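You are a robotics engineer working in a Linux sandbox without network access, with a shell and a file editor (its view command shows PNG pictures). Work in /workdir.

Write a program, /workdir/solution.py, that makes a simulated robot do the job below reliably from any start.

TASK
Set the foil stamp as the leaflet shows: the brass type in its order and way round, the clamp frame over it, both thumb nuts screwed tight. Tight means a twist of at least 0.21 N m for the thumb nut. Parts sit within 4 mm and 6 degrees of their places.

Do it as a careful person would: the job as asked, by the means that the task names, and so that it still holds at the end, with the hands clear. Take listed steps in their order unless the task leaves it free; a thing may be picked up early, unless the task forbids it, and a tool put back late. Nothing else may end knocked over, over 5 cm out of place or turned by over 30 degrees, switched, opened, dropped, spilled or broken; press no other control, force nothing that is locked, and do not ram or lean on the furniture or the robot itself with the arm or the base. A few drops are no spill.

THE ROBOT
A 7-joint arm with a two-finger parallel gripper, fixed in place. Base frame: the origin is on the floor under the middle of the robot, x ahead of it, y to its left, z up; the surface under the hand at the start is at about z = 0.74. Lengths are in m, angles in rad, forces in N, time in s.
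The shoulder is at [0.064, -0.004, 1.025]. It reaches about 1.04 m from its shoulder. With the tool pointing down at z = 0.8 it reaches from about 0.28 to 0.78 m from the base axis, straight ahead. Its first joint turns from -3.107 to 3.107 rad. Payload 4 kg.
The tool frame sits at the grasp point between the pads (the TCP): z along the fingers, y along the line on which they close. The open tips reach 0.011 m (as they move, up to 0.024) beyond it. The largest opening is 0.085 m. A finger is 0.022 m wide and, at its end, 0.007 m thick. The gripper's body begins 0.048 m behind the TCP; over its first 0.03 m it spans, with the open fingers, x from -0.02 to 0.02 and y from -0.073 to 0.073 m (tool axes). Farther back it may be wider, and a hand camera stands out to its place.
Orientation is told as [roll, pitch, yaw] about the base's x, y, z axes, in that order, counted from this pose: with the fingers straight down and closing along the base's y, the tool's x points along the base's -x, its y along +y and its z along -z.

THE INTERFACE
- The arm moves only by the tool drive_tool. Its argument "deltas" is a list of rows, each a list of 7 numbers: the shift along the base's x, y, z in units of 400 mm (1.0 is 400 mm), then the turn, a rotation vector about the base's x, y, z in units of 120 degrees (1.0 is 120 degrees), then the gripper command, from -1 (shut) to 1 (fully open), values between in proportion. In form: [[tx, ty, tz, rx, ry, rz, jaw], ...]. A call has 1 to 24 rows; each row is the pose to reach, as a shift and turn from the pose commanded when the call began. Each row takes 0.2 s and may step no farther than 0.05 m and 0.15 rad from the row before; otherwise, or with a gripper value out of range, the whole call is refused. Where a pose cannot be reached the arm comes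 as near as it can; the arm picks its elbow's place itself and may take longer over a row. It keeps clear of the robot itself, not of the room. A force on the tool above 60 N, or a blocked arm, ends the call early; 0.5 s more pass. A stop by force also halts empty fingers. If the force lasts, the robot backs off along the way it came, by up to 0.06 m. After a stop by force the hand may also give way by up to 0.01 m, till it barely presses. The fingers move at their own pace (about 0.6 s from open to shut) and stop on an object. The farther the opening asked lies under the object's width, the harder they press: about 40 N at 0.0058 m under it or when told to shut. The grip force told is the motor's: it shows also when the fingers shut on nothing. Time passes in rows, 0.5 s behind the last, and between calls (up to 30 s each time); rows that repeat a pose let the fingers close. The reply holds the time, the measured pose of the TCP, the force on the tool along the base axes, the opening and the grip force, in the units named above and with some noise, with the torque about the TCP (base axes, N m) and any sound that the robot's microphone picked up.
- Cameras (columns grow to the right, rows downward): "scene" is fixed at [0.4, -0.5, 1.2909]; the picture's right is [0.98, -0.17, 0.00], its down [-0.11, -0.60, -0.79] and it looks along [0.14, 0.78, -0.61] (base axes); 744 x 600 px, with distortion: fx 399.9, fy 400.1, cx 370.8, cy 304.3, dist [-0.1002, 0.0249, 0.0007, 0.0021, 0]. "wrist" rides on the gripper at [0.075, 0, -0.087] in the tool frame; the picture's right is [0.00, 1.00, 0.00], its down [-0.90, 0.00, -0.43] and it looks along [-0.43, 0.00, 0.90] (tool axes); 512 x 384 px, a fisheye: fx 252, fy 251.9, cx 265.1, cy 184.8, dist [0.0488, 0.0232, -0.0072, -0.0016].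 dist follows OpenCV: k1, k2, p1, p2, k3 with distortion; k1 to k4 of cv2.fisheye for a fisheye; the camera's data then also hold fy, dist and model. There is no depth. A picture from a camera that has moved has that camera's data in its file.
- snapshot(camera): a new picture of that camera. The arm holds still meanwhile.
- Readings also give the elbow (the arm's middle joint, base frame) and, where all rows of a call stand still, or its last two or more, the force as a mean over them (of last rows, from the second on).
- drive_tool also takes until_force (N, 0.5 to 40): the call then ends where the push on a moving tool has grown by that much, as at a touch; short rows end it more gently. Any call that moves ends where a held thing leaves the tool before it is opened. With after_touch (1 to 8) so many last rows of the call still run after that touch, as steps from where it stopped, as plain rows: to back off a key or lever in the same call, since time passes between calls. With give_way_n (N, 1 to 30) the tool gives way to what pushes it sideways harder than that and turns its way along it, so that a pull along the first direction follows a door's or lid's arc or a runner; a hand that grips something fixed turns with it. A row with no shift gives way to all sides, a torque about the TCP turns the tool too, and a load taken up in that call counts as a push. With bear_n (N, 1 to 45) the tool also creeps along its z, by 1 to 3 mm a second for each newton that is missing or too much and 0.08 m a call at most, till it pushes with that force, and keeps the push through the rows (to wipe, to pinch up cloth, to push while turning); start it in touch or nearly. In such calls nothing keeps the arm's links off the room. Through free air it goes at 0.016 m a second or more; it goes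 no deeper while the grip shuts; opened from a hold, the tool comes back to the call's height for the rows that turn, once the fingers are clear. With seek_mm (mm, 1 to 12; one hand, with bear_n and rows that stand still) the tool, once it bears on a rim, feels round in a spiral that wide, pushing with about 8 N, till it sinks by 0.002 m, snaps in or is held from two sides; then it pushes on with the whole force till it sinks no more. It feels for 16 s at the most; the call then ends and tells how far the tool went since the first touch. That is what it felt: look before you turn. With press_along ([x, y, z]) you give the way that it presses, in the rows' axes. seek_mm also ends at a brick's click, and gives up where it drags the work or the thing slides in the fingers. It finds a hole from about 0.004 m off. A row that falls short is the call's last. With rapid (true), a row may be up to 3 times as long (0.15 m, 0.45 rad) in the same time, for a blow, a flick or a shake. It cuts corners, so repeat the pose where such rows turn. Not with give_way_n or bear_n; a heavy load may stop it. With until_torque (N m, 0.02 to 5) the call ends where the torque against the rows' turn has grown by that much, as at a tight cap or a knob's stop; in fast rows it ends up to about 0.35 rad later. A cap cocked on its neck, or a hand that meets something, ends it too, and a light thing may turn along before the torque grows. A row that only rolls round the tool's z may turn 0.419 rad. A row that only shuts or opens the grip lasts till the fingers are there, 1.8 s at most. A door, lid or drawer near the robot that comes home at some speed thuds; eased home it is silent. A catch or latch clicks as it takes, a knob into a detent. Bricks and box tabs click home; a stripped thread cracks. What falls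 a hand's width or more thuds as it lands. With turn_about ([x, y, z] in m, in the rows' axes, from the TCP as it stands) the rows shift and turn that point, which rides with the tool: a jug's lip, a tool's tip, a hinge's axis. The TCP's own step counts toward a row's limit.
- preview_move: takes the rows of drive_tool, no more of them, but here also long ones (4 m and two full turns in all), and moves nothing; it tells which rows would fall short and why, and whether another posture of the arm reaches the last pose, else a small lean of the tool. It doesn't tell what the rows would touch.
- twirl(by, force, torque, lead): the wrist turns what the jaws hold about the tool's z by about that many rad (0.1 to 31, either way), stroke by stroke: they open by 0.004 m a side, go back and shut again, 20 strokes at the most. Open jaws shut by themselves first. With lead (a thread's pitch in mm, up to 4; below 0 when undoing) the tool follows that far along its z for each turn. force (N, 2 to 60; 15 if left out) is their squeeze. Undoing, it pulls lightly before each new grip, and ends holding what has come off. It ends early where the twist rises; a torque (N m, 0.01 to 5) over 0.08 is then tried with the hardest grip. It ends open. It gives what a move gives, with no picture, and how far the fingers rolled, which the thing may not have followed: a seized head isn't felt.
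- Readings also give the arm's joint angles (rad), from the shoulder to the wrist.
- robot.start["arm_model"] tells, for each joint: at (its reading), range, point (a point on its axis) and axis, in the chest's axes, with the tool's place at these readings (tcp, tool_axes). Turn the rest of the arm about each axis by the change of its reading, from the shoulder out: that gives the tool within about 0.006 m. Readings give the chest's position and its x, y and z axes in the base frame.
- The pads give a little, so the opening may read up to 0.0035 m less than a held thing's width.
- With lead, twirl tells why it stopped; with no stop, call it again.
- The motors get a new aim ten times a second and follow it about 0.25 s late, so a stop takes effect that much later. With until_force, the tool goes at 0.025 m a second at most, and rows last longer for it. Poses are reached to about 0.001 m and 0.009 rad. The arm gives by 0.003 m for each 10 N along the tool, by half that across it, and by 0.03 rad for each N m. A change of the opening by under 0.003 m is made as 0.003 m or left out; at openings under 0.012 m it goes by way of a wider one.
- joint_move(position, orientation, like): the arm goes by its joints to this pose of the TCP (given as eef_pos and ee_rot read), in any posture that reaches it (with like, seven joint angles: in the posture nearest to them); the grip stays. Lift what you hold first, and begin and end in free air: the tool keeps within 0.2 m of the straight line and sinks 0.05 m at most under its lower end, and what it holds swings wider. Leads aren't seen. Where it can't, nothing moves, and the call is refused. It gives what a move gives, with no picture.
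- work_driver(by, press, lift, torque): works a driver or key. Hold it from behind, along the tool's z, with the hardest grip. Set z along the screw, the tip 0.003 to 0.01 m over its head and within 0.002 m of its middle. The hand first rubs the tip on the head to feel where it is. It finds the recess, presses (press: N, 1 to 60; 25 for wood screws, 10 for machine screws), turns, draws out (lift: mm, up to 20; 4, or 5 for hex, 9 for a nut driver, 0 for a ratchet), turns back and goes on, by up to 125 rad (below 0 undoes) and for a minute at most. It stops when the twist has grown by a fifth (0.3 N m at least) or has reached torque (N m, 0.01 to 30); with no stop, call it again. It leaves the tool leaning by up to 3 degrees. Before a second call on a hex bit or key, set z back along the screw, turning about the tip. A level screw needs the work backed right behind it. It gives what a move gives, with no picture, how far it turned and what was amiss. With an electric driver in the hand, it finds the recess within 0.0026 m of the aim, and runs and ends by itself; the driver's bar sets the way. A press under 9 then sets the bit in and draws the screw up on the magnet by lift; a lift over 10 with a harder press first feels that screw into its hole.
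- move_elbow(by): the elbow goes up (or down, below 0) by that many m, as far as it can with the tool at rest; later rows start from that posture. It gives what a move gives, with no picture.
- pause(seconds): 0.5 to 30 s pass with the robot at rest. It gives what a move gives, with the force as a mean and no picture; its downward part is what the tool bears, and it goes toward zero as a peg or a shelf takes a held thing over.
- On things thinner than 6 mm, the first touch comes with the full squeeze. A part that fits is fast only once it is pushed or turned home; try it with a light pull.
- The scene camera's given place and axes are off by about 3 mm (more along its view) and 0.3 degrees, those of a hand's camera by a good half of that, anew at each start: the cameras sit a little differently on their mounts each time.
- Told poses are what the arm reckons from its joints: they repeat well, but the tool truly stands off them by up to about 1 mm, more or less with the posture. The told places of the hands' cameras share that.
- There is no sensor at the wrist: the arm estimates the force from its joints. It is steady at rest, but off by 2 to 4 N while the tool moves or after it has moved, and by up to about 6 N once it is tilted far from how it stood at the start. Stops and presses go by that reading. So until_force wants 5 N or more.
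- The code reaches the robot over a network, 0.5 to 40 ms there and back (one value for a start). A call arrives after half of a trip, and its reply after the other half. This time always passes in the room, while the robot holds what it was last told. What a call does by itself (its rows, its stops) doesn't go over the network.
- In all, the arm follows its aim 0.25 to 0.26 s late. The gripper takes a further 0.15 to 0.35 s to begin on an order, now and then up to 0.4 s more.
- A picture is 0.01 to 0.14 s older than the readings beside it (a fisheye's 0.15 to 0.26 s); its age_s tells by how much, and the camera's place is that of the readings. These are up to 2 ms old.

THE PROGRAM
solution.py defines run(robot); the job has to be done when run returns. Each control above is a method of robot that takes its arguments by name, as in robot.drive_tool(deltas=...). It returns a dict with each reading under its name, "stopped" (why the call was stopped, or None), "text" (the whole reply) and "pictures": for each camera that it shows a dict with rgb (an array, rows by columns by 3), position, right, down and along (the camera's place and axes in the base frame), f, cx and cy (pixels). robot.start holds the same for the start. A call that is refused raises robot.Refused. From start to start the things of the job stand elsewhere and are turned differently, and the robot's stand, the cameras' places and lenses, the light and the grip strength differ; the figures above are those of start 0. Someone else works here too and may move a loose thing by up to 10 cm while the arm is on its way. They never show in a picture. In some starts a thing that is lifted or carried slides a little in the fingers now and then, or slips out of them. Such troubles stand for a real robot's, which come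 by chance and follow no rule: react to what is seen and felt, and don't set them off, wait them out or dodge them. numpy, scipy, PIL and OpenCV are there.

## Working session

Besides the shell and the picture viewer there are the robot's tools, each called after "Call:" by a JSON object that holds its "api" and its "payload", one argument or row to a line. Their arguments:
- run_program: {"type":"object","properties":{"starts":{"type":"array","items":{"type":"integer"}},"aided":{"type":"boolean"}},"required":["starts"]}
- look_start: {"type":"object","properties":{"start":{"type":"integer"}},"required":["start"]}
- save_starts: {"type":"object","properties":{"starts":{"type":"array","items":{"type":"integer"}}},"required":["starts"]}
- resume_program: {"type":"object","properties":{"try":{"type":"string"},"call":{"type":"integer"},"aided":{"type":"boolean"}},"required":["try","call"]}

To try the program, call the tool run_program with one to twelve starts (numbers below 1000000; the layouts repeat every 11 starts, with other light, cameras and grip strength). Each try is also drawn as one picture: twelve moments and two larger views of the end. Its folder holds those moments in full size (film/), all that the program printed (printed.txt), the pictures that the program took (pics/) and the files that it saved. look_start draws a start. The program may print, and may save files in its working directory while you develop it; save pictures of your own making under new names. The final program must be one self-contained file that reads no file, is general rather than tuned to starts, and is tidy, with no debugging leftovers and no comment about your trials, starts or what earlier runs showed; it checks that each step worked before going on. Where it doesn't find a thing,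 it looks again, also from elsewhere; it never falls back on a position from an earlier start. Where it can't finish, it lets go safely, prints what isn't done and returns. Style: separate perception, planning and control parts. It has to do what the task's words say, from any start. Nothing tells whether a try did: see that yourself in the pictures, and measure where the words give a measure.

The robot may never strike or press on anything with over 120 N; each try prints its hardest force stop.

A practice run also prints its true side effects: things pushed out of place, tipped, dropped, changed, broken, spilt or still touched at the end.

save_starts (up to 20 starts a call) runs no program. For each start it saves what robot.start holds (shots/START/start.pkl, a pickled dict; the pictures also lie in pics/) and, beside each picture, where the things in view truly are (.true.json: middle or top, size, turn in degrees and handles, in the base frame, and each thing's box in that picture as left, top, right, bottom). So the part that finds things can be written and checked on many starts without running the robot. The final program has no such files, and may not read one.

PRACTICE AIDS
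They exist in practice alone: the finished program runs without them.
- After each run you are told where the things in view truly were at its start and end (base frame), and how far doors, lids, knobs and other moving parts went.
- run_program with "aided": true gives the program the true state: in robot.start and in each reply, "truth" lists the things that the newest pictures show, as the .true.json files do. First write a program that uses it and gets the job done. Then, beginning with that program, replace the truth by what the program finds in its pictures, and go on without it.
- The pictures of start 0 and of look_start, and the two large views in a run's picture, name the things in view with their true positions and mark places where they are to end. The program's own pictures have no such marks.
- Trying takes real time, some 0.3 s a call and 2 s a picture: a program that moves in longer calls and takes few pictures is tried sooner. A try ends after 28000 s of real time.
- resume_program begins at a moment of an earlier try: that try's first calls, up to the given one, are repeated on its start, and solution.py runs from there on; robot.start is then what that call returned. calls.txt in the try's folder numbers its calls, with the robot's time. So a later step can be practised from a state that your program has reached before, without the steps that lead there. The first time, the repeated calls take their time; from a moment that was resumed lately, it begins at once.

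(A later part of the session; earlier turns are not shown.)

View /tmp/a1.png

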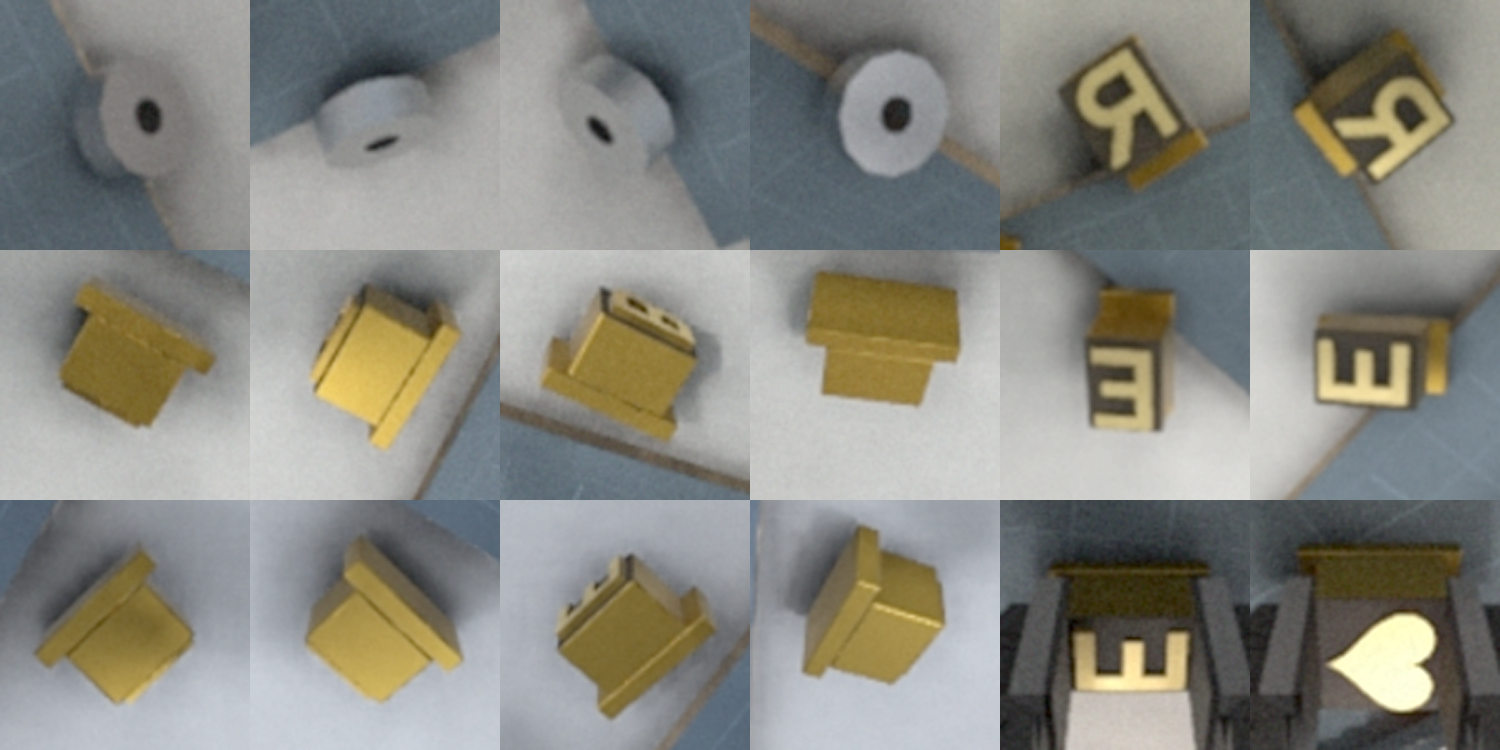

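```bash
cd /workdir && ls -la . src dev && cat dev/build.sh && cat src/10_geometry.py src/20_models.py
```

```text
.:
total 44
drwxr-xr-x  8 agent agent 4096 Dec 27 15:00 .
drwxr-xr-x 22 root  root  4096 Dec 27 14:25 ..
drwxr-xr-x  2 agent agent 4096 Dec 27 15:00 dev
drwxr-xr-x  2 agent agent 4096 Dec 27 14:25 pics
-rwxr-xr-x  1 agent agent   75 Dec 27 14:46 py
drwxr-xr-x 17 agent agent 4096 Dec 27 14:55 runs
drwxr-xr-x 22 agent agent 4096 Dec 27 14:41 shots
-rw-r--r--  1 agent agent 6441 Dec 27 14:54 solution.py
drwxr-xr-x  2 agent agent 4096 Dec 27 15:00 src
drwxr-xr-x  3 agent agent 4096 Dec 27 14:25 start0

dev:
total 72
drwxr-xr-x 2 agent agent  4096 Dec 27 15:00 .
drwxr-xr-x 8 agent agent  4096 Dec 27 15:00 ..
-rw-r--r-- 1 agent agent  2930 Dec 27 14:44 base.py
-rw-r--r-- 1 agent agent  1402 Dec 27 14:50 base2.py
-rwxr-xr-x 1 agent agent   355 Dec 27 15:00 build.sh
-rw-r--r-- 1 agent agent  2738 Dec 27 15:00 g1.py
-rw-r--r-- 1 agent agent  2250 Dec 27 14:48 m1.py
-rw-r--r-- 1 agent agent  2132 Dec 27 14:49 m2.py
-rw-r--r-- 1 agent agent  3448 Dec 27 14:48 meas.py
-rw-r--r-- 1 agent agent  1068 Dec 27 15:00 off.py
-rw-r--r-- 1 agent agent 19690 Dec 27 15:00 sol.py
-rw-r--r-- 1 agent agent  1372 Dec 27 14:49 types4.pkl
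-rw-r--r-- 1 agent agent  1315 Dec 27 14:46 vis.py
-rw-r--r-- 1 agent agent   336 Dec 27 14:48 x4.npy

src:
total 40
drwxr-xr-x 2 agent agent 4096 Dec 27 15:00 .
drwxr-xr-x 8 agent agent 4096 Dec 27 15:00 ..
-rw-r--r-- 1 agent agent 4169 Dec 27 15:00 10_geometry.py
-rw-r--r-- 1 agent agent 6810 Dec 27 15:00 20_models.py
-rw-r--r-- 1 agent agent 8672 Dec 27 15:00 30_camera.py
-rw-r--r-- 1 agent agent   47 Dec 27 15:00 glyphs.txt
#!/bin/bash
cd /workdir
python3 - "$@" <<'PY'
import glob,sys
s=''.join(open(f).read() for f in sorted(glob.glob('src/[0-9]*.py')))
s=s.replace('#GLYPHS\n',open('src/glyphs.txt').read())
open('dev/sol.py','w').write(s)
if len(sys.argv)>1:
    extra=''.join(open(f).read() for f in sys.argv[1:] if f!='final')
    open('solution.py','w').write(s+extra)
PY
"""Set the foil stamp: seven brass types in the holder, the clamp frame over them, two thumb nuts tight.

The file has five parts: geometry, models of the things, perception, planning and control. The job itself
comes last. Lengths are in metres, angles in radians.
"""
import itertools
from dataclasses import dataclass, field

import cv2
import numpy as np
from scipy import ndimage
from scipy.spatial.transform import Rotation

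# ======================================================================================================
# Geometry
# ======================================================================================================

X, Y, Z = np.eye(3)
TAU = 2 * np.pi
TOOL_DOWN = np.diag([-1.0, 1.0, -1.0])


def norm(v):
    return np.linalg.norm(v, axis=-1)


def unit(v):
    return v / (norm(v)[..., None] + 1e-12)


def turn(vector):
    """Rotation matrix of a rotation vector."""
    return cv2.Rodrigues(np.array(vector, float))[0]


def turn_vector(matrix):
    return Rotation.from_matrix(matrix).as_rotvec()


def turn_onto(a, b):
    """Rotation vector of the shortest turn that takes direction a to direction b."""
    axis = np.cross(a, b)
    return unit(axis) * np.arctan2(norm(axis), np.dot(a, b))


def angle_between(a, b):
    return float(np.arccos(np.clip(np.dot(unit(a), unit(b)), -1, 1)))


def heading(angle):
    return np.array([np.cos(angle), np.sin(angle), 0.0])


def wrap(angle):
    return (angle + np.pi) % TAU - np.pi


class Pose:
    """A rigid transform. `a @ b` chains two; calling one maps points."""

    def __init__(self, p=(0, 0, 0), R=np.eye(3)):
        self.p, self.R = np.array(p, float), np.array(R, float)

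    def __matmul__(self, other):
        return Pose(self(other.p), self.R @ other.R)

    def __call__(self, points):
        return np.asarray(points, float) @ self.R.T + self.p

    def local(self, points):
        return (np.asarray(points, float) - self.p) @ self.R

    def inverse(self):
        return Pose(-self.p @ self.R, self.R.T)

    def shifted(self, shift):
        return Pose(self.p + shift, self.R)

    def stepped(self, step):
        """Moved by a shift and a rotation vector, both in its own axes."""
        return self @ Pose(step[:3], turn(step[3:]))

    def step_to(self, other):
        relative = self.inverse() @ other
        return np.r_[relative.p, turn_vector(relative.R)]

    def levelled(self):
        return Pose(self.p, turn(turn_onto(self.R[:, 2], Z)) @ self.R)

    @property
    def tilt(self):
        return angle_between(self.R[:, 2], Z)

    @property
    def yaw(self):
        level = self.levelled().R
        return float(np.arctan2(level[1, 0], level[0, 0]))


def flat_pose(p, yaw):
    return Pose(p, turn(Z * yaw))


def box(half_x, half_y, low, high, x=0.0, y=0.0):
    """An axis-aligned box as its two extreme corners."""
    return np.array([[x - half_x, y - half_y, low], [x + half_x, y + half_y, high]])


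def box_edge_points(one_box, spacing):
    """Points along the twelve edges of a box."""
    counts = np.ceil((one_box[1] - one_box[0]) / spacing).astype(int) + 1
    index = np.indices(counts).reshape(3, -1).T
    index = index[((index == 0) | (index == counts - 1)).sum(axis=1) >= 2]
    return one_box[0] + index / (counts - 1) * (one_box[1] - one_box[0])


def box_distance(points, boxes):
    """Distance of each point from the nearest box, below zero inside."""
    nearest = np.full(len(points), np.inf)
    for low, high in boxes:
        out = np.maximum(low - points, points - high)
        nearest = np.minimum(nearest, norm(np.maximum(out, 0)) + np.minimum(out.max(axis=1), 0))
    return nearest


def hidden(points, eye, boxes, grow=-1e-4):
    """Whether the line from each point to the eye passes through one of the boxes."""
    way = eye - points
    way = 1 / np.where(np.abs(way) < 1e-9, 1e-9, way)
    result = np.zeros(len(points), bool)
    for low, high in boxes:
        a, b = (low - grow - points) * way, (high + grow - points) * way
        enter, leave = np.minimum(a, b).max(axis=1), np.maximum(a, b).min(axis=1)
        result |= (enter < leave) & (leave > 0) & (enter < 1)
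    return result


# ======================================================================================================
# Models of the things and of the hand
# ======================================================================================================

TABLE_Z = 0.74
MAT_SIZE = (0.70, 0.30, 0.008)

# A type's own axes: origin under its foot, x along the row, y towards the letter's top, z out of its face.
# The leaflet sets the types from the holder's +x end on, with the red stripe on the holder's -y side.
WORD = ("B", "A", "K", "E", "R", "Y", "heart")
TYPE_WIDTH = {"B": 0.0195, "A": 0.0256, "K": 0.0224, "E": 0.0180, "R": 0.0207, "Y": 0.0237, "heart": 0.0266}
FLANGE_LENGTH, FLANGE_HEIGHT = 0.033, 0.004
BODY_LENGTH, BODY_HEIGHT, TYPE_HEIGHT = 0.024, 0.022, 0.024

# Outlines of the mirrored letters as x, y pairs in tenths of a millimetre; later rings are counters.
#GLYPHS

HOLDER_SIZE = (0.280, 0.060, 0.012)
POCKET_LENGTH, POCKET_WIDTH, POCKET_FLOOR = 0.160, 0.0344, 0.008
STUD_X, STUD_RADIUS, STUD_TOP = 0.120, 0.004, 0.030
FRAME_SIZE = (0.272, 0.048, 0.005)
WINDOW_LENGTH, WINDOW_WIDTH, FRAME_HOLE_RADIUS = 0.163, 0.027, 0.0046
NUT_RADIUS, NUT_HOLE_RADIUS, NUT_HEIGHT = 0.0138, 0.0042, 0.012

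MAX_OPENING, FINGER_HALF_WIDTH = 0.085, 0.011


class Shape:
    """A rigid thing: boxes that fill it, and points on its edges with the edges' directions."""

    def __init__(self, boxes, edges, marking=()):
        self.boxes = np.array(boxes)
        lines = list(edges) + list(marking)
        self.points = np.vstack([points for points, _ in lines])
        self.tangents = np.vstack([tangents for _, tangents in lines])
        # A marking lies on a face that looks along z, with its brighter side to the left of its edges.
        self.is_marking = np.arange(len(self.points)) >= sum(len(points) for points, _ in edges)
        self.hull = np.vstack([box_edge_points(one, 0.006) for one in self.boxes])
        self.centre = (self.hull.min(axis=0) + self.hull.max(axis=0)) / 2


def line(a, b, spacing, inset=0.0015):
    a, b = np.array(a, float), np.array(b, float)
    length = norm(b - a)
    count = max(1, round((length - 2 * inset) / spacing))
    along = length / 2 + (np.arange(count) - (count - 1) / 2) * spacing
    return a + along[:, None] * unit(b - a), np.tile(unit(b - a), (count, 1))


def rectangle(length, width, z, spacing):
    corners = [(length / 2 * i, width / 2 * j, z) for i, j in ((1, 1), (-1, 1), (-1, -1), (1, -1))]
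    return [line(corners[i - 1], corners[i], spacing if i % 2 else min(spacing, width / 9)) for i in range(4)]


def circle(x, z, radius, count):
    ways = np.array([heading(TAU * i / count) for i in range(count)])
    return ways * radius + (x, 0, z), np.cross(Z, ways)


def rim_boxes(size, length, width, low):
    """Four boxes round a rectangular opening."""
    side, end = (size[1] - width) / 4, (size[0] - length) / 4
    return ([box(size[0] / 2, side, low, size[2], y=s * (width / 2 + side)) for s in (-1, 1)]
            + [box(end, size[1] / 2, low, size[2], x=s * (length / 2 + end)) for s in (-1, 1)])


def glyph_rings(letter):
    return [np.array(ring.split(), float).reshape(-1, 2) * 1e-4 for ring in GLYPHS[letter]]


def glyph_covers(letter, points):
    """How much of each point of the type's face the letter covers, from 0 to 1, with a soft edge."""
    depth = [[cv2.pointPolygonTest((ring * 1e3).astype(np.float32), (1e3 * x, 1e3 * y), True) for x, y in points]
             for ring in glyph_rings(letter)]
    depth = np.min([depth[0]] + [np.negative(counter) for counter in depth[1:]], axis=0)
    return np.clip(0.5 + depth / 1.4, 0, 1)


def type_shape(width, letter=None):
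    w, flange, body = width / 2, FLANGE_LENGTH / 2, BODY_LENGTH / 2
    edges = rectangle(width, BODY_LENGTH, BODY_HEIGHT, 0.002) + rectangle(width, FLANGE_LENGTH, 0, 0.002)
    for s in (-1, 1):
        edges.append(line((-w, s * flange, FLANGE_HEIGHT), (w, s * flange, FLANGE_HEIGHT), 0.003))
        for x in (-w, w):
            edges += [line((x, s * body, FLANGE_HEIGHT), (x, s * body, BODY_HEIGHT), 0.002),
                      line((x, s * body, FLANGE_HEIGHT), (x, s * flange, FLANGE_HEIGHT), 0.0015, 0.0008),
                      line((x, s * flange, 0), (x, s * flange, FLANGE_HEIGHT), 0.0015, 0.0008)]
    marking = [line((*ring[i - 1], TYPE_HEIGHT), (*ring[i], TYPE_HEIGHT), 0.0012, 0.0005)
               for ring in (glyph_rings(letter) if letter else []) for i in range(len(ring))]
    return Shape([box(w, flange, 0, FLANGE_HEIGHT), box(w, body, 0, BODY_HEIGHT)], edges, marking)


def nut_shape():
    slabs = [box(NUT_RADIUS * np.cos(a), NUT_RADIUS * np.sin(a), 0, NUT_HEIGHT) for a in np.radians([15, 35, 55, 75])]
    rims = [circle(0, z, NUT_RADIUS, 36) for z in (0, NUT_HEIGHT)]
    hole, along = circle(0, NUT_HEIGHT, NUT_HOLE_RADIUS, 24)
    return Shape(slabs, rims, [(hole, -along)])


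TYPES = {letter: type_shape(width, letter) for letter, width in TYPE_WIDTH.items()}
NUT = nut_shape()
MAT = Shape([box(MAT_SIZE[0] / 2, MAT_SIZE[1] / 2, -MAT_SIZE[2], 0)], rectangle(*MAT_SIZE[:2], 0, 0.012))
HOLDER = Shape(
    [box(HOLDER_SIZE[0] / 2, HOLDER_SIZE[1] / 2, 0, POCKET_FLOOR)]
    + rim_boxes(HOLDER_SIZE, POCKET_LENGTH, POCKET_WIDTH, 0)
    + [box(STUD_RADIUS, STUD_RADIUS, 0, STUD_TOP, x=s * STUD_X) for s in (-1, 1)],
    rectangle(*HOLDER_SIZE, 0.005) + rectangle(POCKET_LENGTH, POCKET_WIDTH, HOLDER_SIZE[2], 0.005))
FRAME = Shape(
    rim_boxes(FRAME_SIZE, WINDOW_LENGTH, WINDOW_WIDTH, 0),
    [edge for z in (0, FRAME_SIZE[2])
     for edge in rectangle(*FRAME_SIZE[:2], z, 0.005) + rectangle(WINDOW_LENGTH, WINDOW_WIDTH, z, 0.005)]
    + [circle(s * STUD_X, FRAME_SIZE[2], FRAME_HOLE_RADIUS, 14) for s in (-1, 1)])


def tip_reach(opening):
    """How far the finger tips stand beyond the TCP."""
    return float(np.interp(opening, [0, 0.024, 0.036, 0.048, 0.060, 0.085],
                           [0.0235, 0.0232, 0.0222, 0.0206, 0.0181, 0.0118]))


def finger_boxes(opening):
    """Fingers, links and palm in the tool frame."""
    tip, pad = tip_reach(opening), opening / 2
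    boxes = [box(0.02, 0.073, -0.100, -0.048)]
    for s in (-1, 1):
        boxes += [box(FINGER_HALF_WIDTH, 0.0037, tip - 0.038, tip, y=s * (pad + 0.0037)),
                  box(FINGER_HALF_WIDTH, 0.0065, tip - 0.038, tip - 0.017, y=s * (pad + 0.0065)),
                  box(0.0195, 0.017, -0.048, tip - 0.037, y=s * (pad + 0.014))]
    return boxes


def hand_boxes(opening):
    """The whole hand with its wrist, its camera and the other fittings."""
    return finger_boxes(opening) + [box(0.040, 0.040, -0.30, -0.095), box(0.020, 0.016, -0.115, -0.080, x=0.080),
                                    box(0.013, 0.022, -0.120, -0.080, x=-0.043),
                                    box(0.024, 0.047, -0.165, -0.133, x=0.060)]
```

```bash
cd /workdir && cat src/30_camera.py dev/off.py dev/g1.py
```

```text
# ======================================================================================================
# Perception
# ======================================================================================================

class HandCamera:
    """Where the hand's camera sits: as the robot tells it, and the correction found by calibration."""

    def __init__(self):
        self.correction = Pose()
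        self.mounts = []

    def picture(self, data, tool, opening):
        u, _, vt = np.linalg.svd(np.array([data["right"], data["down"], data["along"]], float).T)
        told = Pose(data["position"], u @ vt)
        self.mounts.append(tool.inverse() @ told)
        first = self.mounts[0]
        mount = first.stepped(np.median([first.step_to(other) for other in self.mounts], axis=0))
        return Picture(data, told, told @ mount.inverse(), opening, self)

    @property
    def mount(self):
        return self.mounts[0] @ self.correction


class Picture:
    """One fisheye picture, with the places of camera and tool at which it was taken."""

    def __init__(self, data, told, tool, opening, camera):
        self.told, self.tool, self.opening, self.camera = told, tool, opening, camera
        self.focal = np.array([data["f"], data.get("fy", data["f"])])
        self.centre = np.array([data["cx"], data["cy"]])
        self.dist = np.array(data["dist"], float)
        self.rgb = np.asarray(data["rgb"], np.float32)
        self.grey = self.rgb @ np.float32([0.45, 0.45, 0.1])
        self.logs = np.log(cv2.GaussianBlur(self.rgb, (0, 0), 0.9) + 6)

    @property
    def pose(self):
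        return self.told @ self.camera.correction

    @property
    def eye(self):
        return self.pose.p

    def project(self, points):
        local = self.pose.local(points)
        radius = norm(local[..., :2]) + 1e-12
        angle = np.arctan2(radius, local[..., 2])
        bent = angle * np.polyval(np.r_[self.dist[3::-1], 1], np.minimum(angle, 1.5) ** 2)
        return local[..., :2] * (bent / radius)[..., None] * self.focal + self.centre

    def sees(self, points, grow=0.002):
        """Whether each point is in the picture and not behind the fingers."""
        pixels = self.project(points)
        size = np.array(self.rgb.shape[1::-1])
        seen = ((pixels > 3) & (pixels < size - 4)).all(axis=1) & (norm(pixels - self.centre) < 0.535 * size[0])
        seen[seen] = ~hidden(self.tool.local(points[seen]), self.tool.local(self.eye),
                             finger_boxes(self.opening), grow)
        return seen

    def sample(self, image, points):
        """Values of an image of this picture at a two-dimensional array of points."""
        return cv2.remap(image, self.project(points).astype(np.float32), None, cv2.INTER_LINEAR)


def plane_grid(pose, half_x, half_y, spacing):
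    """Points on the x-y plane of a pose; columns run along its x, rows along its y."""
    xs, ys = (np.arange(-round(half / spacing), round(half / spacing) + 1) * spacing for half in (half_x, half_y))
    return pose(np.stack([*np.meshgrid(xs, ys), np.zeros((len(ys), len(xs)))], axis=-1))


# ---- Fitting a shape's edges to pictures -------------------------------------------------------------

@dataclass
class EdgeMatch:
    """Edge points found in a picture: pixels moved per metre of shift, and pixels to the seen edge."""
    points: np.ndarray
    slopes: np.ndarray
    offsets: np.ndarray
    weights: np.ndarray
    expected: int


def match_edges(picture, shape, pose, reach, cover=()):
    """Look across each visible edge, up to `reach` pixels, for the step in colour."""
    eye = pose.local(picture.eye)
    facing = unit(eye - shape.points)[:, 2] > 0.2
    points = pose(shape.points)
    visible = np.where(shape.is_marking, facing, ~hidden(shape.points, eye, shape.boxes)) & picture.sees(points, 0.0007)
    for other in cover:
        visible &= ~hidden(other.pose.local(points), other.pose.local(picture.eye), other.shape.boxes, 0.001)
    points, marking = points[visible], shape.is_marking[visible]
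    if not len(points):
        return EdgeMatch(points, points, np.zeros(0), np.zeros(0), 0)
    pixels = picture.project(points)
    motion = np.stack([(picture.project(points + 1e-5 * axis) - pixels) / 1e-5 for axis in (X, Y, Z)], axis=2)
    along = unit(np.einsum("nij,nj->ni", motion, shape.tangents[visible] @ pose.R.T))
    across = np.c_[along[:, 1], -along[:, 0]]

    steps = np.arange(-reach - 2, reach + 2.01, 0.25)
    lines = pixels[:, None] + steps[None, :, None] * across[:, None]
    profile = np.mean([cv2.remap(picture.rgb, (lines + side * along[:, None]).astype(np.float32), None, cv2.INTER_CUBIC)
                       for side in (-0.8, 0, 0.8)], axis=0)
    change = 4 * ndimage.gaussian_filter1d(profile, 2.5, axis=1, order=1)
    strength = np.where(marking[:, None], change.sum(axis=2) / np.sqrt(3), norm(change))
    inner = strength[:, 1:-1]
    peaks = (inner >= strength[:, :-2]) & (inner > strength[:, 2:]) & (np.abs(steps[1:-1]) <= reach)
    merit = peaks * np.sqrt(np.maximum(inner, 0)) * np.exp(-0.5 * (steps[1:-1] / (0.8 * reach)) ** 2)
    rows, best = np.arange(len(points)), merit.argmax(axis=1) + 1
    before, peak, after = (strength[rows, best + i] for i in (-1, 0, 1))
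    offsets = steps[best] + 0.125 * (before - after) / np.minimum(before - 2 * peak + after, -1e-6)
    found = (merit.max(axis=1) > 0) & (peak > 2.5)
    weights = np.clip(peak / 9, 0, 1) * np.where(marking, 2.0, 1.0)
    return EdgeMatch(points[found], np.einsum("ni,nij->nj", across, motion)[found], offsets[found], weights[found],
                     len(points))


def pose_jacobian(match, pose):
    slopes = match.slopes @ pose.R
    return np.c_[slopes, np.cross(pose.local(match.points), slopes)]


def robust_step(jacobian, offsets, weights, scale, stiffness, pull):
    """The step that best explains the offsets, outliers aside, against springs that draw it towards `pull`."""
    step = np.zeros(jacobian.shape[1])
    for width in (4 * scale, 2 * scale, scale, scale, scale):
        weighted = jacobian.T * (weights / (1 + ((offsets - jacobian @ step) / width) ** 2))
        step = np.linalg.solve(weighted @ jacobian + np.diag(stiffness), weighted @ offsets + stiffness * pull)
    return step


FREE = (0.01, 0.01, 0.01, 0.5, 0.5, 0.5)
LEVEL = (0.01, 0.01, 0.01, 1e-5, 1e-5, 0.5)
ON_PLANE = (0.01, 0.01, 1e-6, 1e-5, 1e-5, 0.5)


def refine(shape, pose, pictures, reaches=(4, 3, 2, 1.5), slack=FREE, cover=()):
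    """Fit a pose to the pictures. `slack` is how freely it moves along and about each of its own axes."""
    start = pose
    for reach in reaches:
        matches = [match_edges(picture, shape, pose, reach, cover) for picture in pictures]
        pose = pose.stepped(robust_step(
            np.vstack([pose_jacobian(match, pose) for match in matches]),
            np.concatenate([match.offsets for match in matches]), np.concatenate([match.weights for match in matches]),
            max(0.4, reach / 5), 1 / np.square(slack), pose.step_to(start)))
    return pose


def edge_support(shape, pose, pictures, cover=()):
    """The share of the visible edge points that lie on an edge in the pictures."""
    matches = [match_edges(picture, shape, pose, 2, cover) for picture in pictures]
    on_edge = sum((np.minimum(m.weights, 1) * np.exp(-0.5 * (m.offsets / 0.9) ** 2)).sum() for m in matches)
    return on_edge / max(sum(match.expected for match in matches), 30)


def calibrate(camera, things, pictures, reaches):
    """Fit the camera's correction together with the places of things that lie level."""
    slack = np.r_[[0.003] * 3, [0.002] * 3, np.tile(LEVEL, len(things))]
    for reach in reaches:
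        blocks, matches = [], []
        for picture, (i, thing) in itertools.product(pictures, enumerate(things)):
            match = match_edges(picture, thing.shape, thing.pose, reach)
            block = np.zeros((len(match.points), len(slack)))
            block[:, :6] = -pose_jacobian(match, picture.pose)
            block[:, 6 * i + 6:6 * i + 12] = pose_jacobian(match, thing.pose)
            blocks.append(block)
            matches.append(match)
        step = robust_step(np.vstack(blocks), np.concatenate([match.offsets for match in matches]),
                           0.1 * np.concatenate([match.weights for match in matches]), max(0.5, reach / 5),
                           1 / slack ** 2, np.r_[camera.correction.step_to(Pose()), np.zeros(6 * len(things))])
        camera.correction = camera.correction.stepped(step[:6])
        for i, thing in enumerate(things):
            thing.pose = thing.pose.stepped(step[6 * i + 6:6 * i + 12]).levelled()


import pickle, numpy as np, cv2, time, os, glob
import sol
from sol import *
import vis
np.set_printoptions(suppress=True,precision=2,linewidth=170)
s_,c_=0.4303,0.9027
MOUNT=Pose([0.075,0.0001,-0.0876],np.array([[0,1,0],[-c_,0,-s_],[-s_,0,c_]]).T)
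def pic(cam,f,opening=0.085):
    d=vis.load(f); told=Pose(d['position'],vis.axes(d).T)
    return cam.picture(d,told@MOUNT.inverse(),opening)
class T:
    def __init__(s,shape,pose): s.shape,s.pose=shape,pose
def overlay(p,shape,pose,half=50,zoom=2.5,at=None):
    c=p.project(pose(shape.centre) if at is None else at); o=np.round(c).astype(int)-half
    im=cv2.copyMakeBorder(p.rgb,400,400,400,400,0); o=np.clip(o,-390,600); im=im[o[1]+400:o[1]+400+2*half,o[0]+400:o[0]+400+2*half]
    im=vis.gam(np.clip(cv2.resize(im,None,fx=zoom,fy=zoom,interpolation=cv2.INTER_CUBIC),0,255),0.7).copy()
    m=match_edges(p,shape,pose,3)
    for q in ((p.project(m.points)-o+0.5)*zoom-0.5):
        x,y=int(round(q[0])),int(round(q[1]))
        if 0<=x<im.shape[1]-1 and 0<=y<im.shape[0]-1: im[y:y+2,x:x+2]=(255,0,0)
    return im
from off import *
os.chdir('runs/005_start19')
cam=HandCamera(); ps=[pic(cam,f'h{i}.pkl') for i in range(8)]+[pic(cam,f't_{n}{i}.pkl') for n in('heart','a') for i in range(3)]
H=T(HOLDER,flat_pose([.642,0,.748],-np.pi/2)); F=T(FRAME,flat_pose([.537,0,.756],-np.pi/2))
t=time.time(); calibrate(cam,[H,F],ps,(12,8,5,3,2,2)); print(time.time()-t,Pose().step_to(cam.correction)*1e3,H.pose.p*1e3,H.pose.yaw,F.pose.p*1e3)
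TR={'heart':([.708,.058,.748],147),'Y':([.676,.383,.74],125),'R':([.58,-.222,.748],-40),'E':([.488,.207,.748],-174),'K':([.704,-.237,.748],89),'A':([.735,-.017,.748],145),'B':([.602,.334,.748],106)}
ims=[];txt='GLYPHS = {\n'
import textwrap
for k in WORD:
    p,yaw=TR[k]; sh=type_shape(TYPE_WIDTH[k]-0.0003); ps=[pic(cam,f't_{k.lower()}{i}.pkl') for i in range(3)]
    pose=refine(sh,flat_pose(p,np.radians(yaw)),ps,(4,3,2,2),LEVEL); acc=[]
    for q in ps:
        if not q.sees(pose(sh.points)).all(): continue
        po=refine(sh,pose,[q],(2,2),ON_PLANE)
        g=plane_grid(po@Pose([0,0,TYPE_HEIGHT]),.014,.014,.00005); im=cv2.remap(q.grey,q.project(g).astype(np.float32),None,cv2.INTER_CUBIC)
        inner=im[100:-100,130:-130]; lo,hi=np.percentile(inner,[10,90]); m=(im-lo)/(hi-lo)
        acc.append(np.clip(m,0,1.1))
    ref=acc[0]; al=[ref]; W=int((TYPE_WIDTH[k]/2-.0012)/.00005); mask=np.zeros_like(ref); mask[280-222:280+223,280-W:281+W]=1
    sh_=[]
    for m in acc[1:]:
        r=cv2.matchTemplate(m*1,ref[70:-70,290-W:271+W],cv2.TM_CCOEFF_NORMED); j,i=np.unravel_index(r.argmax(),r.shape); d=(70-j,290-W-i); sh_.append(d); al.append(ndimage.shift(m,d,order=1))
    m=np.median(al,axis=0)*mask; b=(m>0.5).astype(np.uint8); lab,n=ndimage.label(b); b=(lab==1+np.argmax(np.bincount(lab.ravel())[1:])).astype(np.uint8)
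    cs,h=cv2.findContours(b,cv2.RETR_CCOMP,cv2.CHAIN_APPROX_NONE); cs=sorted([c for c in cs if cv2.contourArea(c)>400],key=cv2.contourArea,reverse=True)
    lo,hi=cs[0][:,0].min(0),cs[0][:,0].max(0); c0=(lo+hi)/2
    print(k,pose.p*1e3,np.degrees(pose.yaw).round(1),'size',(hi-lo)*.05,'centre',(c0-280-np.sum(sh_,0)[::-1]/len(al))*.05,len(al))
    im=cv2.cvtColor((np.clip(m,0,1)*200).astype(np.uint8),cv2.COLOR_GRAY2RGB); rings=[]
    for i,c in enumerate(cs):
        a=cv2.approxPolyDP(c,6,True)[:,0]; cv2.polylines(im,[a],True,(255,0,0),2)
        if (cv2.contourArea(a,True)>0)!=(i==0): a=a[::-1]
        rings.append(' '.join(f'{int(round(v))}' for v in ((a-c0)/2).ravel()))
    txt+=f'    "{k}": (\n'+''.join('        "'+' "\n        "'.join(textwrap.wrap(r,104))+'",\n' for r in rings)+'    ),\n'
    ims.append(cv2.resize(im,None,fx=.38,fy=.38,interpolation=cv2.INTER_AREA))
open('/workdir/src/glyphs.txt','w').write(txt+'}\n'); print(txt)
vis.save('/tmp/a1.png',vis.grid(ims,7))
```

```bash
cd /workdir && cat dev/base.py dev/base2.py dev/vis.py; cat solution.py | tail -80
```

```text
import numpy as np, pickle, time
from scipy.spatial.transform import Rotation as Rot
R0=np.diag([-1.,1.,-1.])
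def R_of(rpy): return Rot.from_euler('xyz',rpy).as_matrix()@R0
def rpy_of(R): return Rot.from_matrix(R@R0).as_euler('xyz')
class Arm:
    def __init__(s,robot):
        s.r=robot; s.last=robot.start; s.p=np.array(s.last['eef_pos']); s.R=R_of(s.last['ee_rot']); s.jaw=1.0; s.n=0
    def sync(s):
        s.p=np.array(s.last['eef_pos']); s.R=R_of(s.last['ee_rot'])
    def move(s,p=None,R=None,jaw=None,step=0.04,astep=0.13,hold=0,**kw):
        p=s.p if p is None else np.array(p,float); R=s.R if R is None else R
        if jaw is not None: s.jaw=jaw
        while True:
            d=p-s.p; w=Rot.from_matrix(R@s.R.T).as_rotvec()
            n=int(max(1,np.ceil(np.linalg.norm(d)/step),np.ceil(np.linalg.norm(w)/astep)))
            m=min(n,24-hold)
            rows=[[*(d*(i+1)/n/0.4),*(w*(i+1)/n/np.radians(120)),s.jaw] for i in range(m)]
            if m==n: rows+= [rows[-1]]*hold
            s.last=s.r.drive_tool(deltas=[[float(x) for x in r] for r in rows],**kw)
            s.p=s.p+d*m/n; s.R=Rot.from_rotvec(w*m/n).as_matrix()@s.R
            if s.last['stopped']:
                print('STOP',s.last['text']); s.sync(); return s.last
            if m==n: return s.last
    def snap(s,name,cam='wrist'):
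        r=s.r.snapshot(camera=cam)
        pickle.dump(r,open(f'{name}.pkl','wb'))
        return r
from scipy.optimize import least_squares
class Kin:
    def __init__(s,start):
        m=start['arm_model']; s.q0=np.array(m['at']); s.P=np.array(m['point']); s.A=np.array(m['axis']); s.A/=np.linalg.norm(s.A,axis=1)[:,None]
        s.tcp=np.array(m['tcp']); s.T=np.array(m['tool_axes']).T; s.rng=np.array(m['range']); s.c=np.array(start['chest position'])
    def fk(s,q):
        R=np.eye(3); t=np.zeros(3)
        for i in range(7):
            Ri=Rot.from_rotvec(s.A[i]*(q[i]-s.q0[i])).as_matrix()
            t=t+R@(s.P[i]-Ri@s.P[i]); R=R@Ri
        return R@s.tcp+t+s.c, R@s.T
    def ik(s,p,R,q0=None):
        az=np.arctan2(p[1],p[0]-0.06); yaw=np.arctan2(R[1,1],R[0,1])-np.pi/2
        if q0 is None: q0=np.array([az,0.7,0,1.2,0,1.2,np.clip((np.pi/2+az-yaw+np.pi)%(2*np.pi)-np.pi,-3,3)])
        def f(q):
            pp,RR=s.fk(q); return np.r_[pp-p,0.3*Rot.from_matrix(RR@R.T).as_rotvec(),0.003*q[2]]
        r=least_squares(f,q0,bounds=(s.rng[:,0],s.rng[:,1])); return r.x,np.linalg.norm(r.fun[:6])
def jm(a,k,p,R):
    q,e=k.ik(np.array(p),R)
    a.last=a.r.joint_move(position=[float(x) for x in p],orientation=[float(x) for x in rpy_of(R)],like=[float(x) for x in q]); a.sync()
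    print('jm',q.round(2),round(e,4),a.last['joint angles'],a.last['eef_pos'],a.last['ee_rot'],a.last['time'])
CAM=np.array([0.075,0,-0.087])
def look(target,yaw,pitch,dist):
    R=Rot.from_euler('z',yaw).as_matrix()@R_of([0,pitch,0])
    al=R@np.array([-0.43,0,0.903])
    return np.array(target)-al*dist-R@CAM,R
TAU=2*np.pi
def az(p): return np.arctan2(p[1],p[0]-0.06)
def split(R):
    z=R[:,2]; ax=np.cross([0,0,-1.],z); s=np.linalg.norm(ax); lean=ax/max(s,1e-9)*np.arctan2(s,-z[2])
    Y=Rot.from_rotvec(-lean).as_matrix()@R@R0; return lean,np.arctan2(Y[1,0],Y[0,0])
def join(lean,yaw): return Rot.from_rotvec(lean).as_matrix()@Rot.from_euler('z',yaw).as_matrix()@R0
def swing(a,p,R,**kw):
    p=np.array(p,float); l0,y0=split(a.R); l1,y1=split(R); q7=a.last['joint angles'][6]
    f0=(y0-az(a.p))%TAU; f0+=TAU*round((q7+np.pi-f0)/TAU); f1=(y1-az(p))%TAU
    Y0=f0+az(a.p); Y1=f1+az(p); p0=a.p.copy()
    n=int(max(1,np.ceil(np.linalg.norm(p-p0)/.04),np.ceil((abs(Y1-Y0)+np.linalg.norm(l1-l0))/.14)))
    i=0
    while i<n:
        m=min(n-i,20); rows=[]
        for j in range(i+1,i+m+1):
            t=j/n; pp=p0+(p-p0)*t; RR=join(l0+(l1-l0)*t,Y0+(Y1-Y0)*t)
            rows.append([float(x) for x in (*((pp-a.p)/.4),*(Rot.from_matrix(RR@a.R.T).as_rotvec()/np.radians(120)),a.jaw)])
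        a.last=a.r.drive_tool(deltas=rows,**kw); a.p,a.R=pp,RR; i+=m
        if a.last['stopped'] or np.linalg.norm(a.last['eef_pos']-a.p)>.004:
            print('SHORT',a.last['text']); a.sync(); break
    return a.last
def J(w): return float(np.clip(w/0.0425-1,-1,1))
def st(r): return f"{r['eef_pos']} {r['ee_rot']} F{r['force']} T{r['wrist_torque']} gap {r['finger_gap']} {r['grasp_force']} t={r['time']} {r['stopped']}"
import numpy as np, cv2, pickle
def load(f,cam='wrist'):
    r=pickle.load(open(f,'rb')); return r['pictures'][cam]
def axes(c):
    M=np.array([c['right'],c['down'],c['along']],float); u,s,v=np.linalg.svd(M); return u@v
def project(c,P):
    X=(np.asarray(P,float)-c['position'])@axes(c).T
    k=c['dist']
    if c['model']=='fisheye':
        r=np.hypot(X[...,0],X[...,1])+1e-12; t=np.arctan2(r,X[...,2]); t2=t*t
        s=t*(1+t2*(k[0]+t2*(k[1]+t2*(k[2]+t2*k[3]))))/r
        x,y=X[...,0]*s,X[...,1]*s
    else:
        a,b=X[...,0]/X[...,2],X[...,1]/X[...,2]; r2=a*a+b*b; g=1+r2*(k[0]+r2*(k[1]+r2*k[4]))
        x=a*g+2*k[2]*a*b+k[3]*(r2+2*a*a); y=b*g+k[2]*(r2+2*b*b)+2*k[3]*a*b
    return np.stack([c['f']*x+c['cx'],c['fy']*y+c['cy']],-1)
def rect(c,o,u,v,hw,hh,res):
    a=np.arange(-hw,hw+1e-9,res); b=np.arange(hh,-hh-1e-9,-res)
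    P=np.asarray(o)+a[None,:,None]*np.asarray(u)+b[:,None,None]*np.asarray(v)
    uv=project(c,P).astype(np.float32)
    return cv2.remap(c['rgb'],uv[...,0],uv[...,1],cv2.INTER_CUBIC)
def save(f,im): cv2.imwrite(f,np.ascontiguousarray(im[...,::-1]))
def grid(ims,n):
    ims=list(ims)
    while len(ims)%n: ims.append(np.zeros_like(ims[0]))
    return np.vstack([np.hstack(ims[i:i+n]) for i in range(0,len(ims),n)])
def gam(im,g=0.6): return (255*(im/255.)**g).astype(np.uint8)
    def fk(s,q):
        R=np.eye(3); t=np.zeros(3)
        for i in range(7):
            Ri=Rot.from_rotvec(s.A[i]*(q[i]-s.q0[i])).as_matrix()
            t=t+R@(s.P[i]-Ri@s.P[i]); R=R@Ri
        return R@s.tcp+t+s.c, R@s.T
    def ik(s,p,R,q0=None):
        az=np.arctan2(p[1],p[0]-0.06); yaw=np.arctan2(R[1,1],R[0,1])-np.pi/2
        if q0 is None: q0=np.array([az,0.7,0,1.2,0,1.2,np.clip((np.pi/2+az-yaw+np.pi)%(2*np.pi)-np.pi,-3,3)])
        def f(q):
            pp,RR=s.fk(q); return np.r_[pp-p,0.3*Rot.from_matrix(RR@R.T).as_rotvec(),0.003*q[2]]
        r=least_squares(f,q0,bounds=(s.rng[:,0],s.rng[:,1])); return r.x,np.linalg.norm(r.fun[:6])
def jm(a,k,p,R):
    q,e=k.ik(np.array(p),R)
    a.last=a.r.joint_move(position=[float(x) for x in p],orientation=[float(x) for x in rpy_of(R)],like=[float(x) for x in q]); a.sync()
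    print('jm',q.round(2),round(e,4),a.last['joint angles'],a.last['eef_pos'],a.last['ee_rot'],a.last['time'])
CAM=np.array([0.075,0,-0.087])
def look(target,yaw,pitch,dist):
    R=Rot.from_euler('z',yaw).as_matrix()@R_of([0,pitch,0])
    al=R@np.array([-0.43,0,0.903])
    return np.array(target)-al*dist-R@CAM,R
TAU=2*np.pi
def az(p): return np.arctan2(p[1],p[0]-0.06)
def split(R):
    z=R[:,2]; ax=np.cross([0,0,-1.],z); s=np.linalg.norm(ax); lean=ax/max(s,1e-9)*np.arctan2(s,-z[2])
    Y=Rot.from_rotvec(-lean).as_matrix()@R@R0; return lean,np.arctan2(Y[1,0],Y[0,0])
def join(lean,yaw): return Rot.from_rotvec(lean).as_matrix()@Rot.from_euler('z',yaw).as_matrix()@R0
def swing(a,p,R,**kw):
    p=np.array(p,float); l0,y0=split(a.R); l1,y1=split(R); q7=a.last['joint angles'][6]
    f0=(y0-az(a.p))%TAU; f0+=TAU*round((q7+np.pi-f0)/TAU); f1=(y1-az(p))%TAU
    Y0=f0+az(a.p); Y1=f1+az(p); p0=a.p.copy()
    n=int(max(1,np.ceil(np.linalg.norm(p-p0)/.04),np.ceil((abs(Y1-Y0)+np.linalg.norm(l1-l0))/.14)))
    i=0
    while i<n:
        m=min(n-i,20); rows=[]
        for j in range(i+1,i+m+1):
            t=j/n; pp=p0+(p-p0)*t; RR=join(l0+(l1-l0)*t,Y0+(Y1-Y0)*t)
            rows.append([float(x) for x in (*((pp-a.p)/.4),*(Rot.from_matrix(RR@a.R.T).as_rotvec()/np.radians(120)),a.jaw)])
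        a.last=a.r.drive_tool(deltas=rows,**kw); a.p,a.R=pp,RR; i+=m
        if a.last['stopped'] or np.linalg.norm(a.last['eef_pos']-a.p)>.004:
            print('SHORT'); a.sync(); break
    return a.last
def J(w): return float(np.clip(w/0.0425-1,-1,1))
def st(r): return f"{r['eef_pos']} {r['ee_rot']} F{r['force']} T{r['wrist_torque']} gap {r['finger_gap']} {r['grasp_force']} t={r['time']} {r['stopped']}"
def run(robot):
    a=Arm(robot); k=Kin(robot.start); truth={}
    def upd(r):
        n=0
        for t in r['truth']:
            nm=t['name']
            if nm=='thumb nut':
                c=[m for m in ('nut0','nut1') if m in truth and np.linalg.norm(np.array(truth[m]['centre'])-t['centre'])<0.02]
                nm=c[0] if c else ('nut0' if 'nut0' not in truth else 'nut1')
            truth[nm]=t
    upd(robot.start)
    def go(p,R,name=None):
        up=max(a.p[2],p[2],0.83)
        a.move([a.p[0],a.p[1],up]); swing(a,[p[0],p[1],up],R); r=a.move(p,R,hold=1)
        if np.linalg.norm(np.array(r['eef_pos'])-p)>0.003: print('short',name,np.round(p,3),r['eef_pos'],r['joint angles']); a.sync()
        if name: upd(a.snap(name))
    for i,y in enumerate((0.36,0.12,-0.12,-0.36)):
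        go([0.52,y,0.98],R_of([0,0,np.pi/2])@Rot.from_euler('y',0.2).as_matrix(),f'sa{i}')
    for i,y in enumerate((-0.3,0.0,0.3)):
        go([0.58,y,0.98],R_of([0,0,np.pi]),f'sb{i}')
    for i,y in enumerate((0.36,0.12,-0.12,-0.36)):
        go([0.52,y,0.98],R_of([0,0,-np.pi/2])@Rot.from_euler('y',0.2).as_matrix(),f'sc{i}')
    f=np.array(truth['clamp frame']['centre']); h=f+[0.105,0,0]
    n=0
    for yaw,pitch,off in ((-np.pi/2,0,[0,0.06,0]),(-np.pi/2,0.3,[-0.05,-0.04,0]),(np.pi,0,[-0.04,0,0]),(np.pi/2,0.3,[-0.05,0.04,0]),(np.pi/2,0,[0,-0.06,0]),(0.6,-0.4,[-0.04,0,0])):
        go(*look(h+off,yaw,pitch,0.16),f'h{n}'); n+=1
    for nm in list(truth):
        if not nm.startswith(('brass','nut')): continue
        t=truth[nm]; c=np.array(t['centre'])+[0,0,0.006]; A=az(c); s=nm.split()[1] if ' ' in nm else nm
        r=np.hypot(c[0]-.06,c[1]); lean=max(0,(r-0.70)/0.3)
        views=[(1.57,0.2),(3.14,0.0)]+([(4.7,0),(1.2,-0.4)] if t['tilt'] else [])
        for i,(ph,pitch) in enumerate(views):
            R=Rot.from_rotvec(lean*np.array([np.sin(A),-np.cos(A),0])).as_matrix()@Rot.from_euler('z',A+ph).as_matrix()@R_of([0,pitch,0])
            go(c-R@np.array([-0.43,0,0.903])*0.14-R@CAM,R,f't_{s}{i}')
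    print({n:(t['centre'],t['yaw']) for n,t in truth.items() if 'leaflet' in n or 'board' in n})
    pickle.dump(truth,open('truth.pkl','wb'))
```

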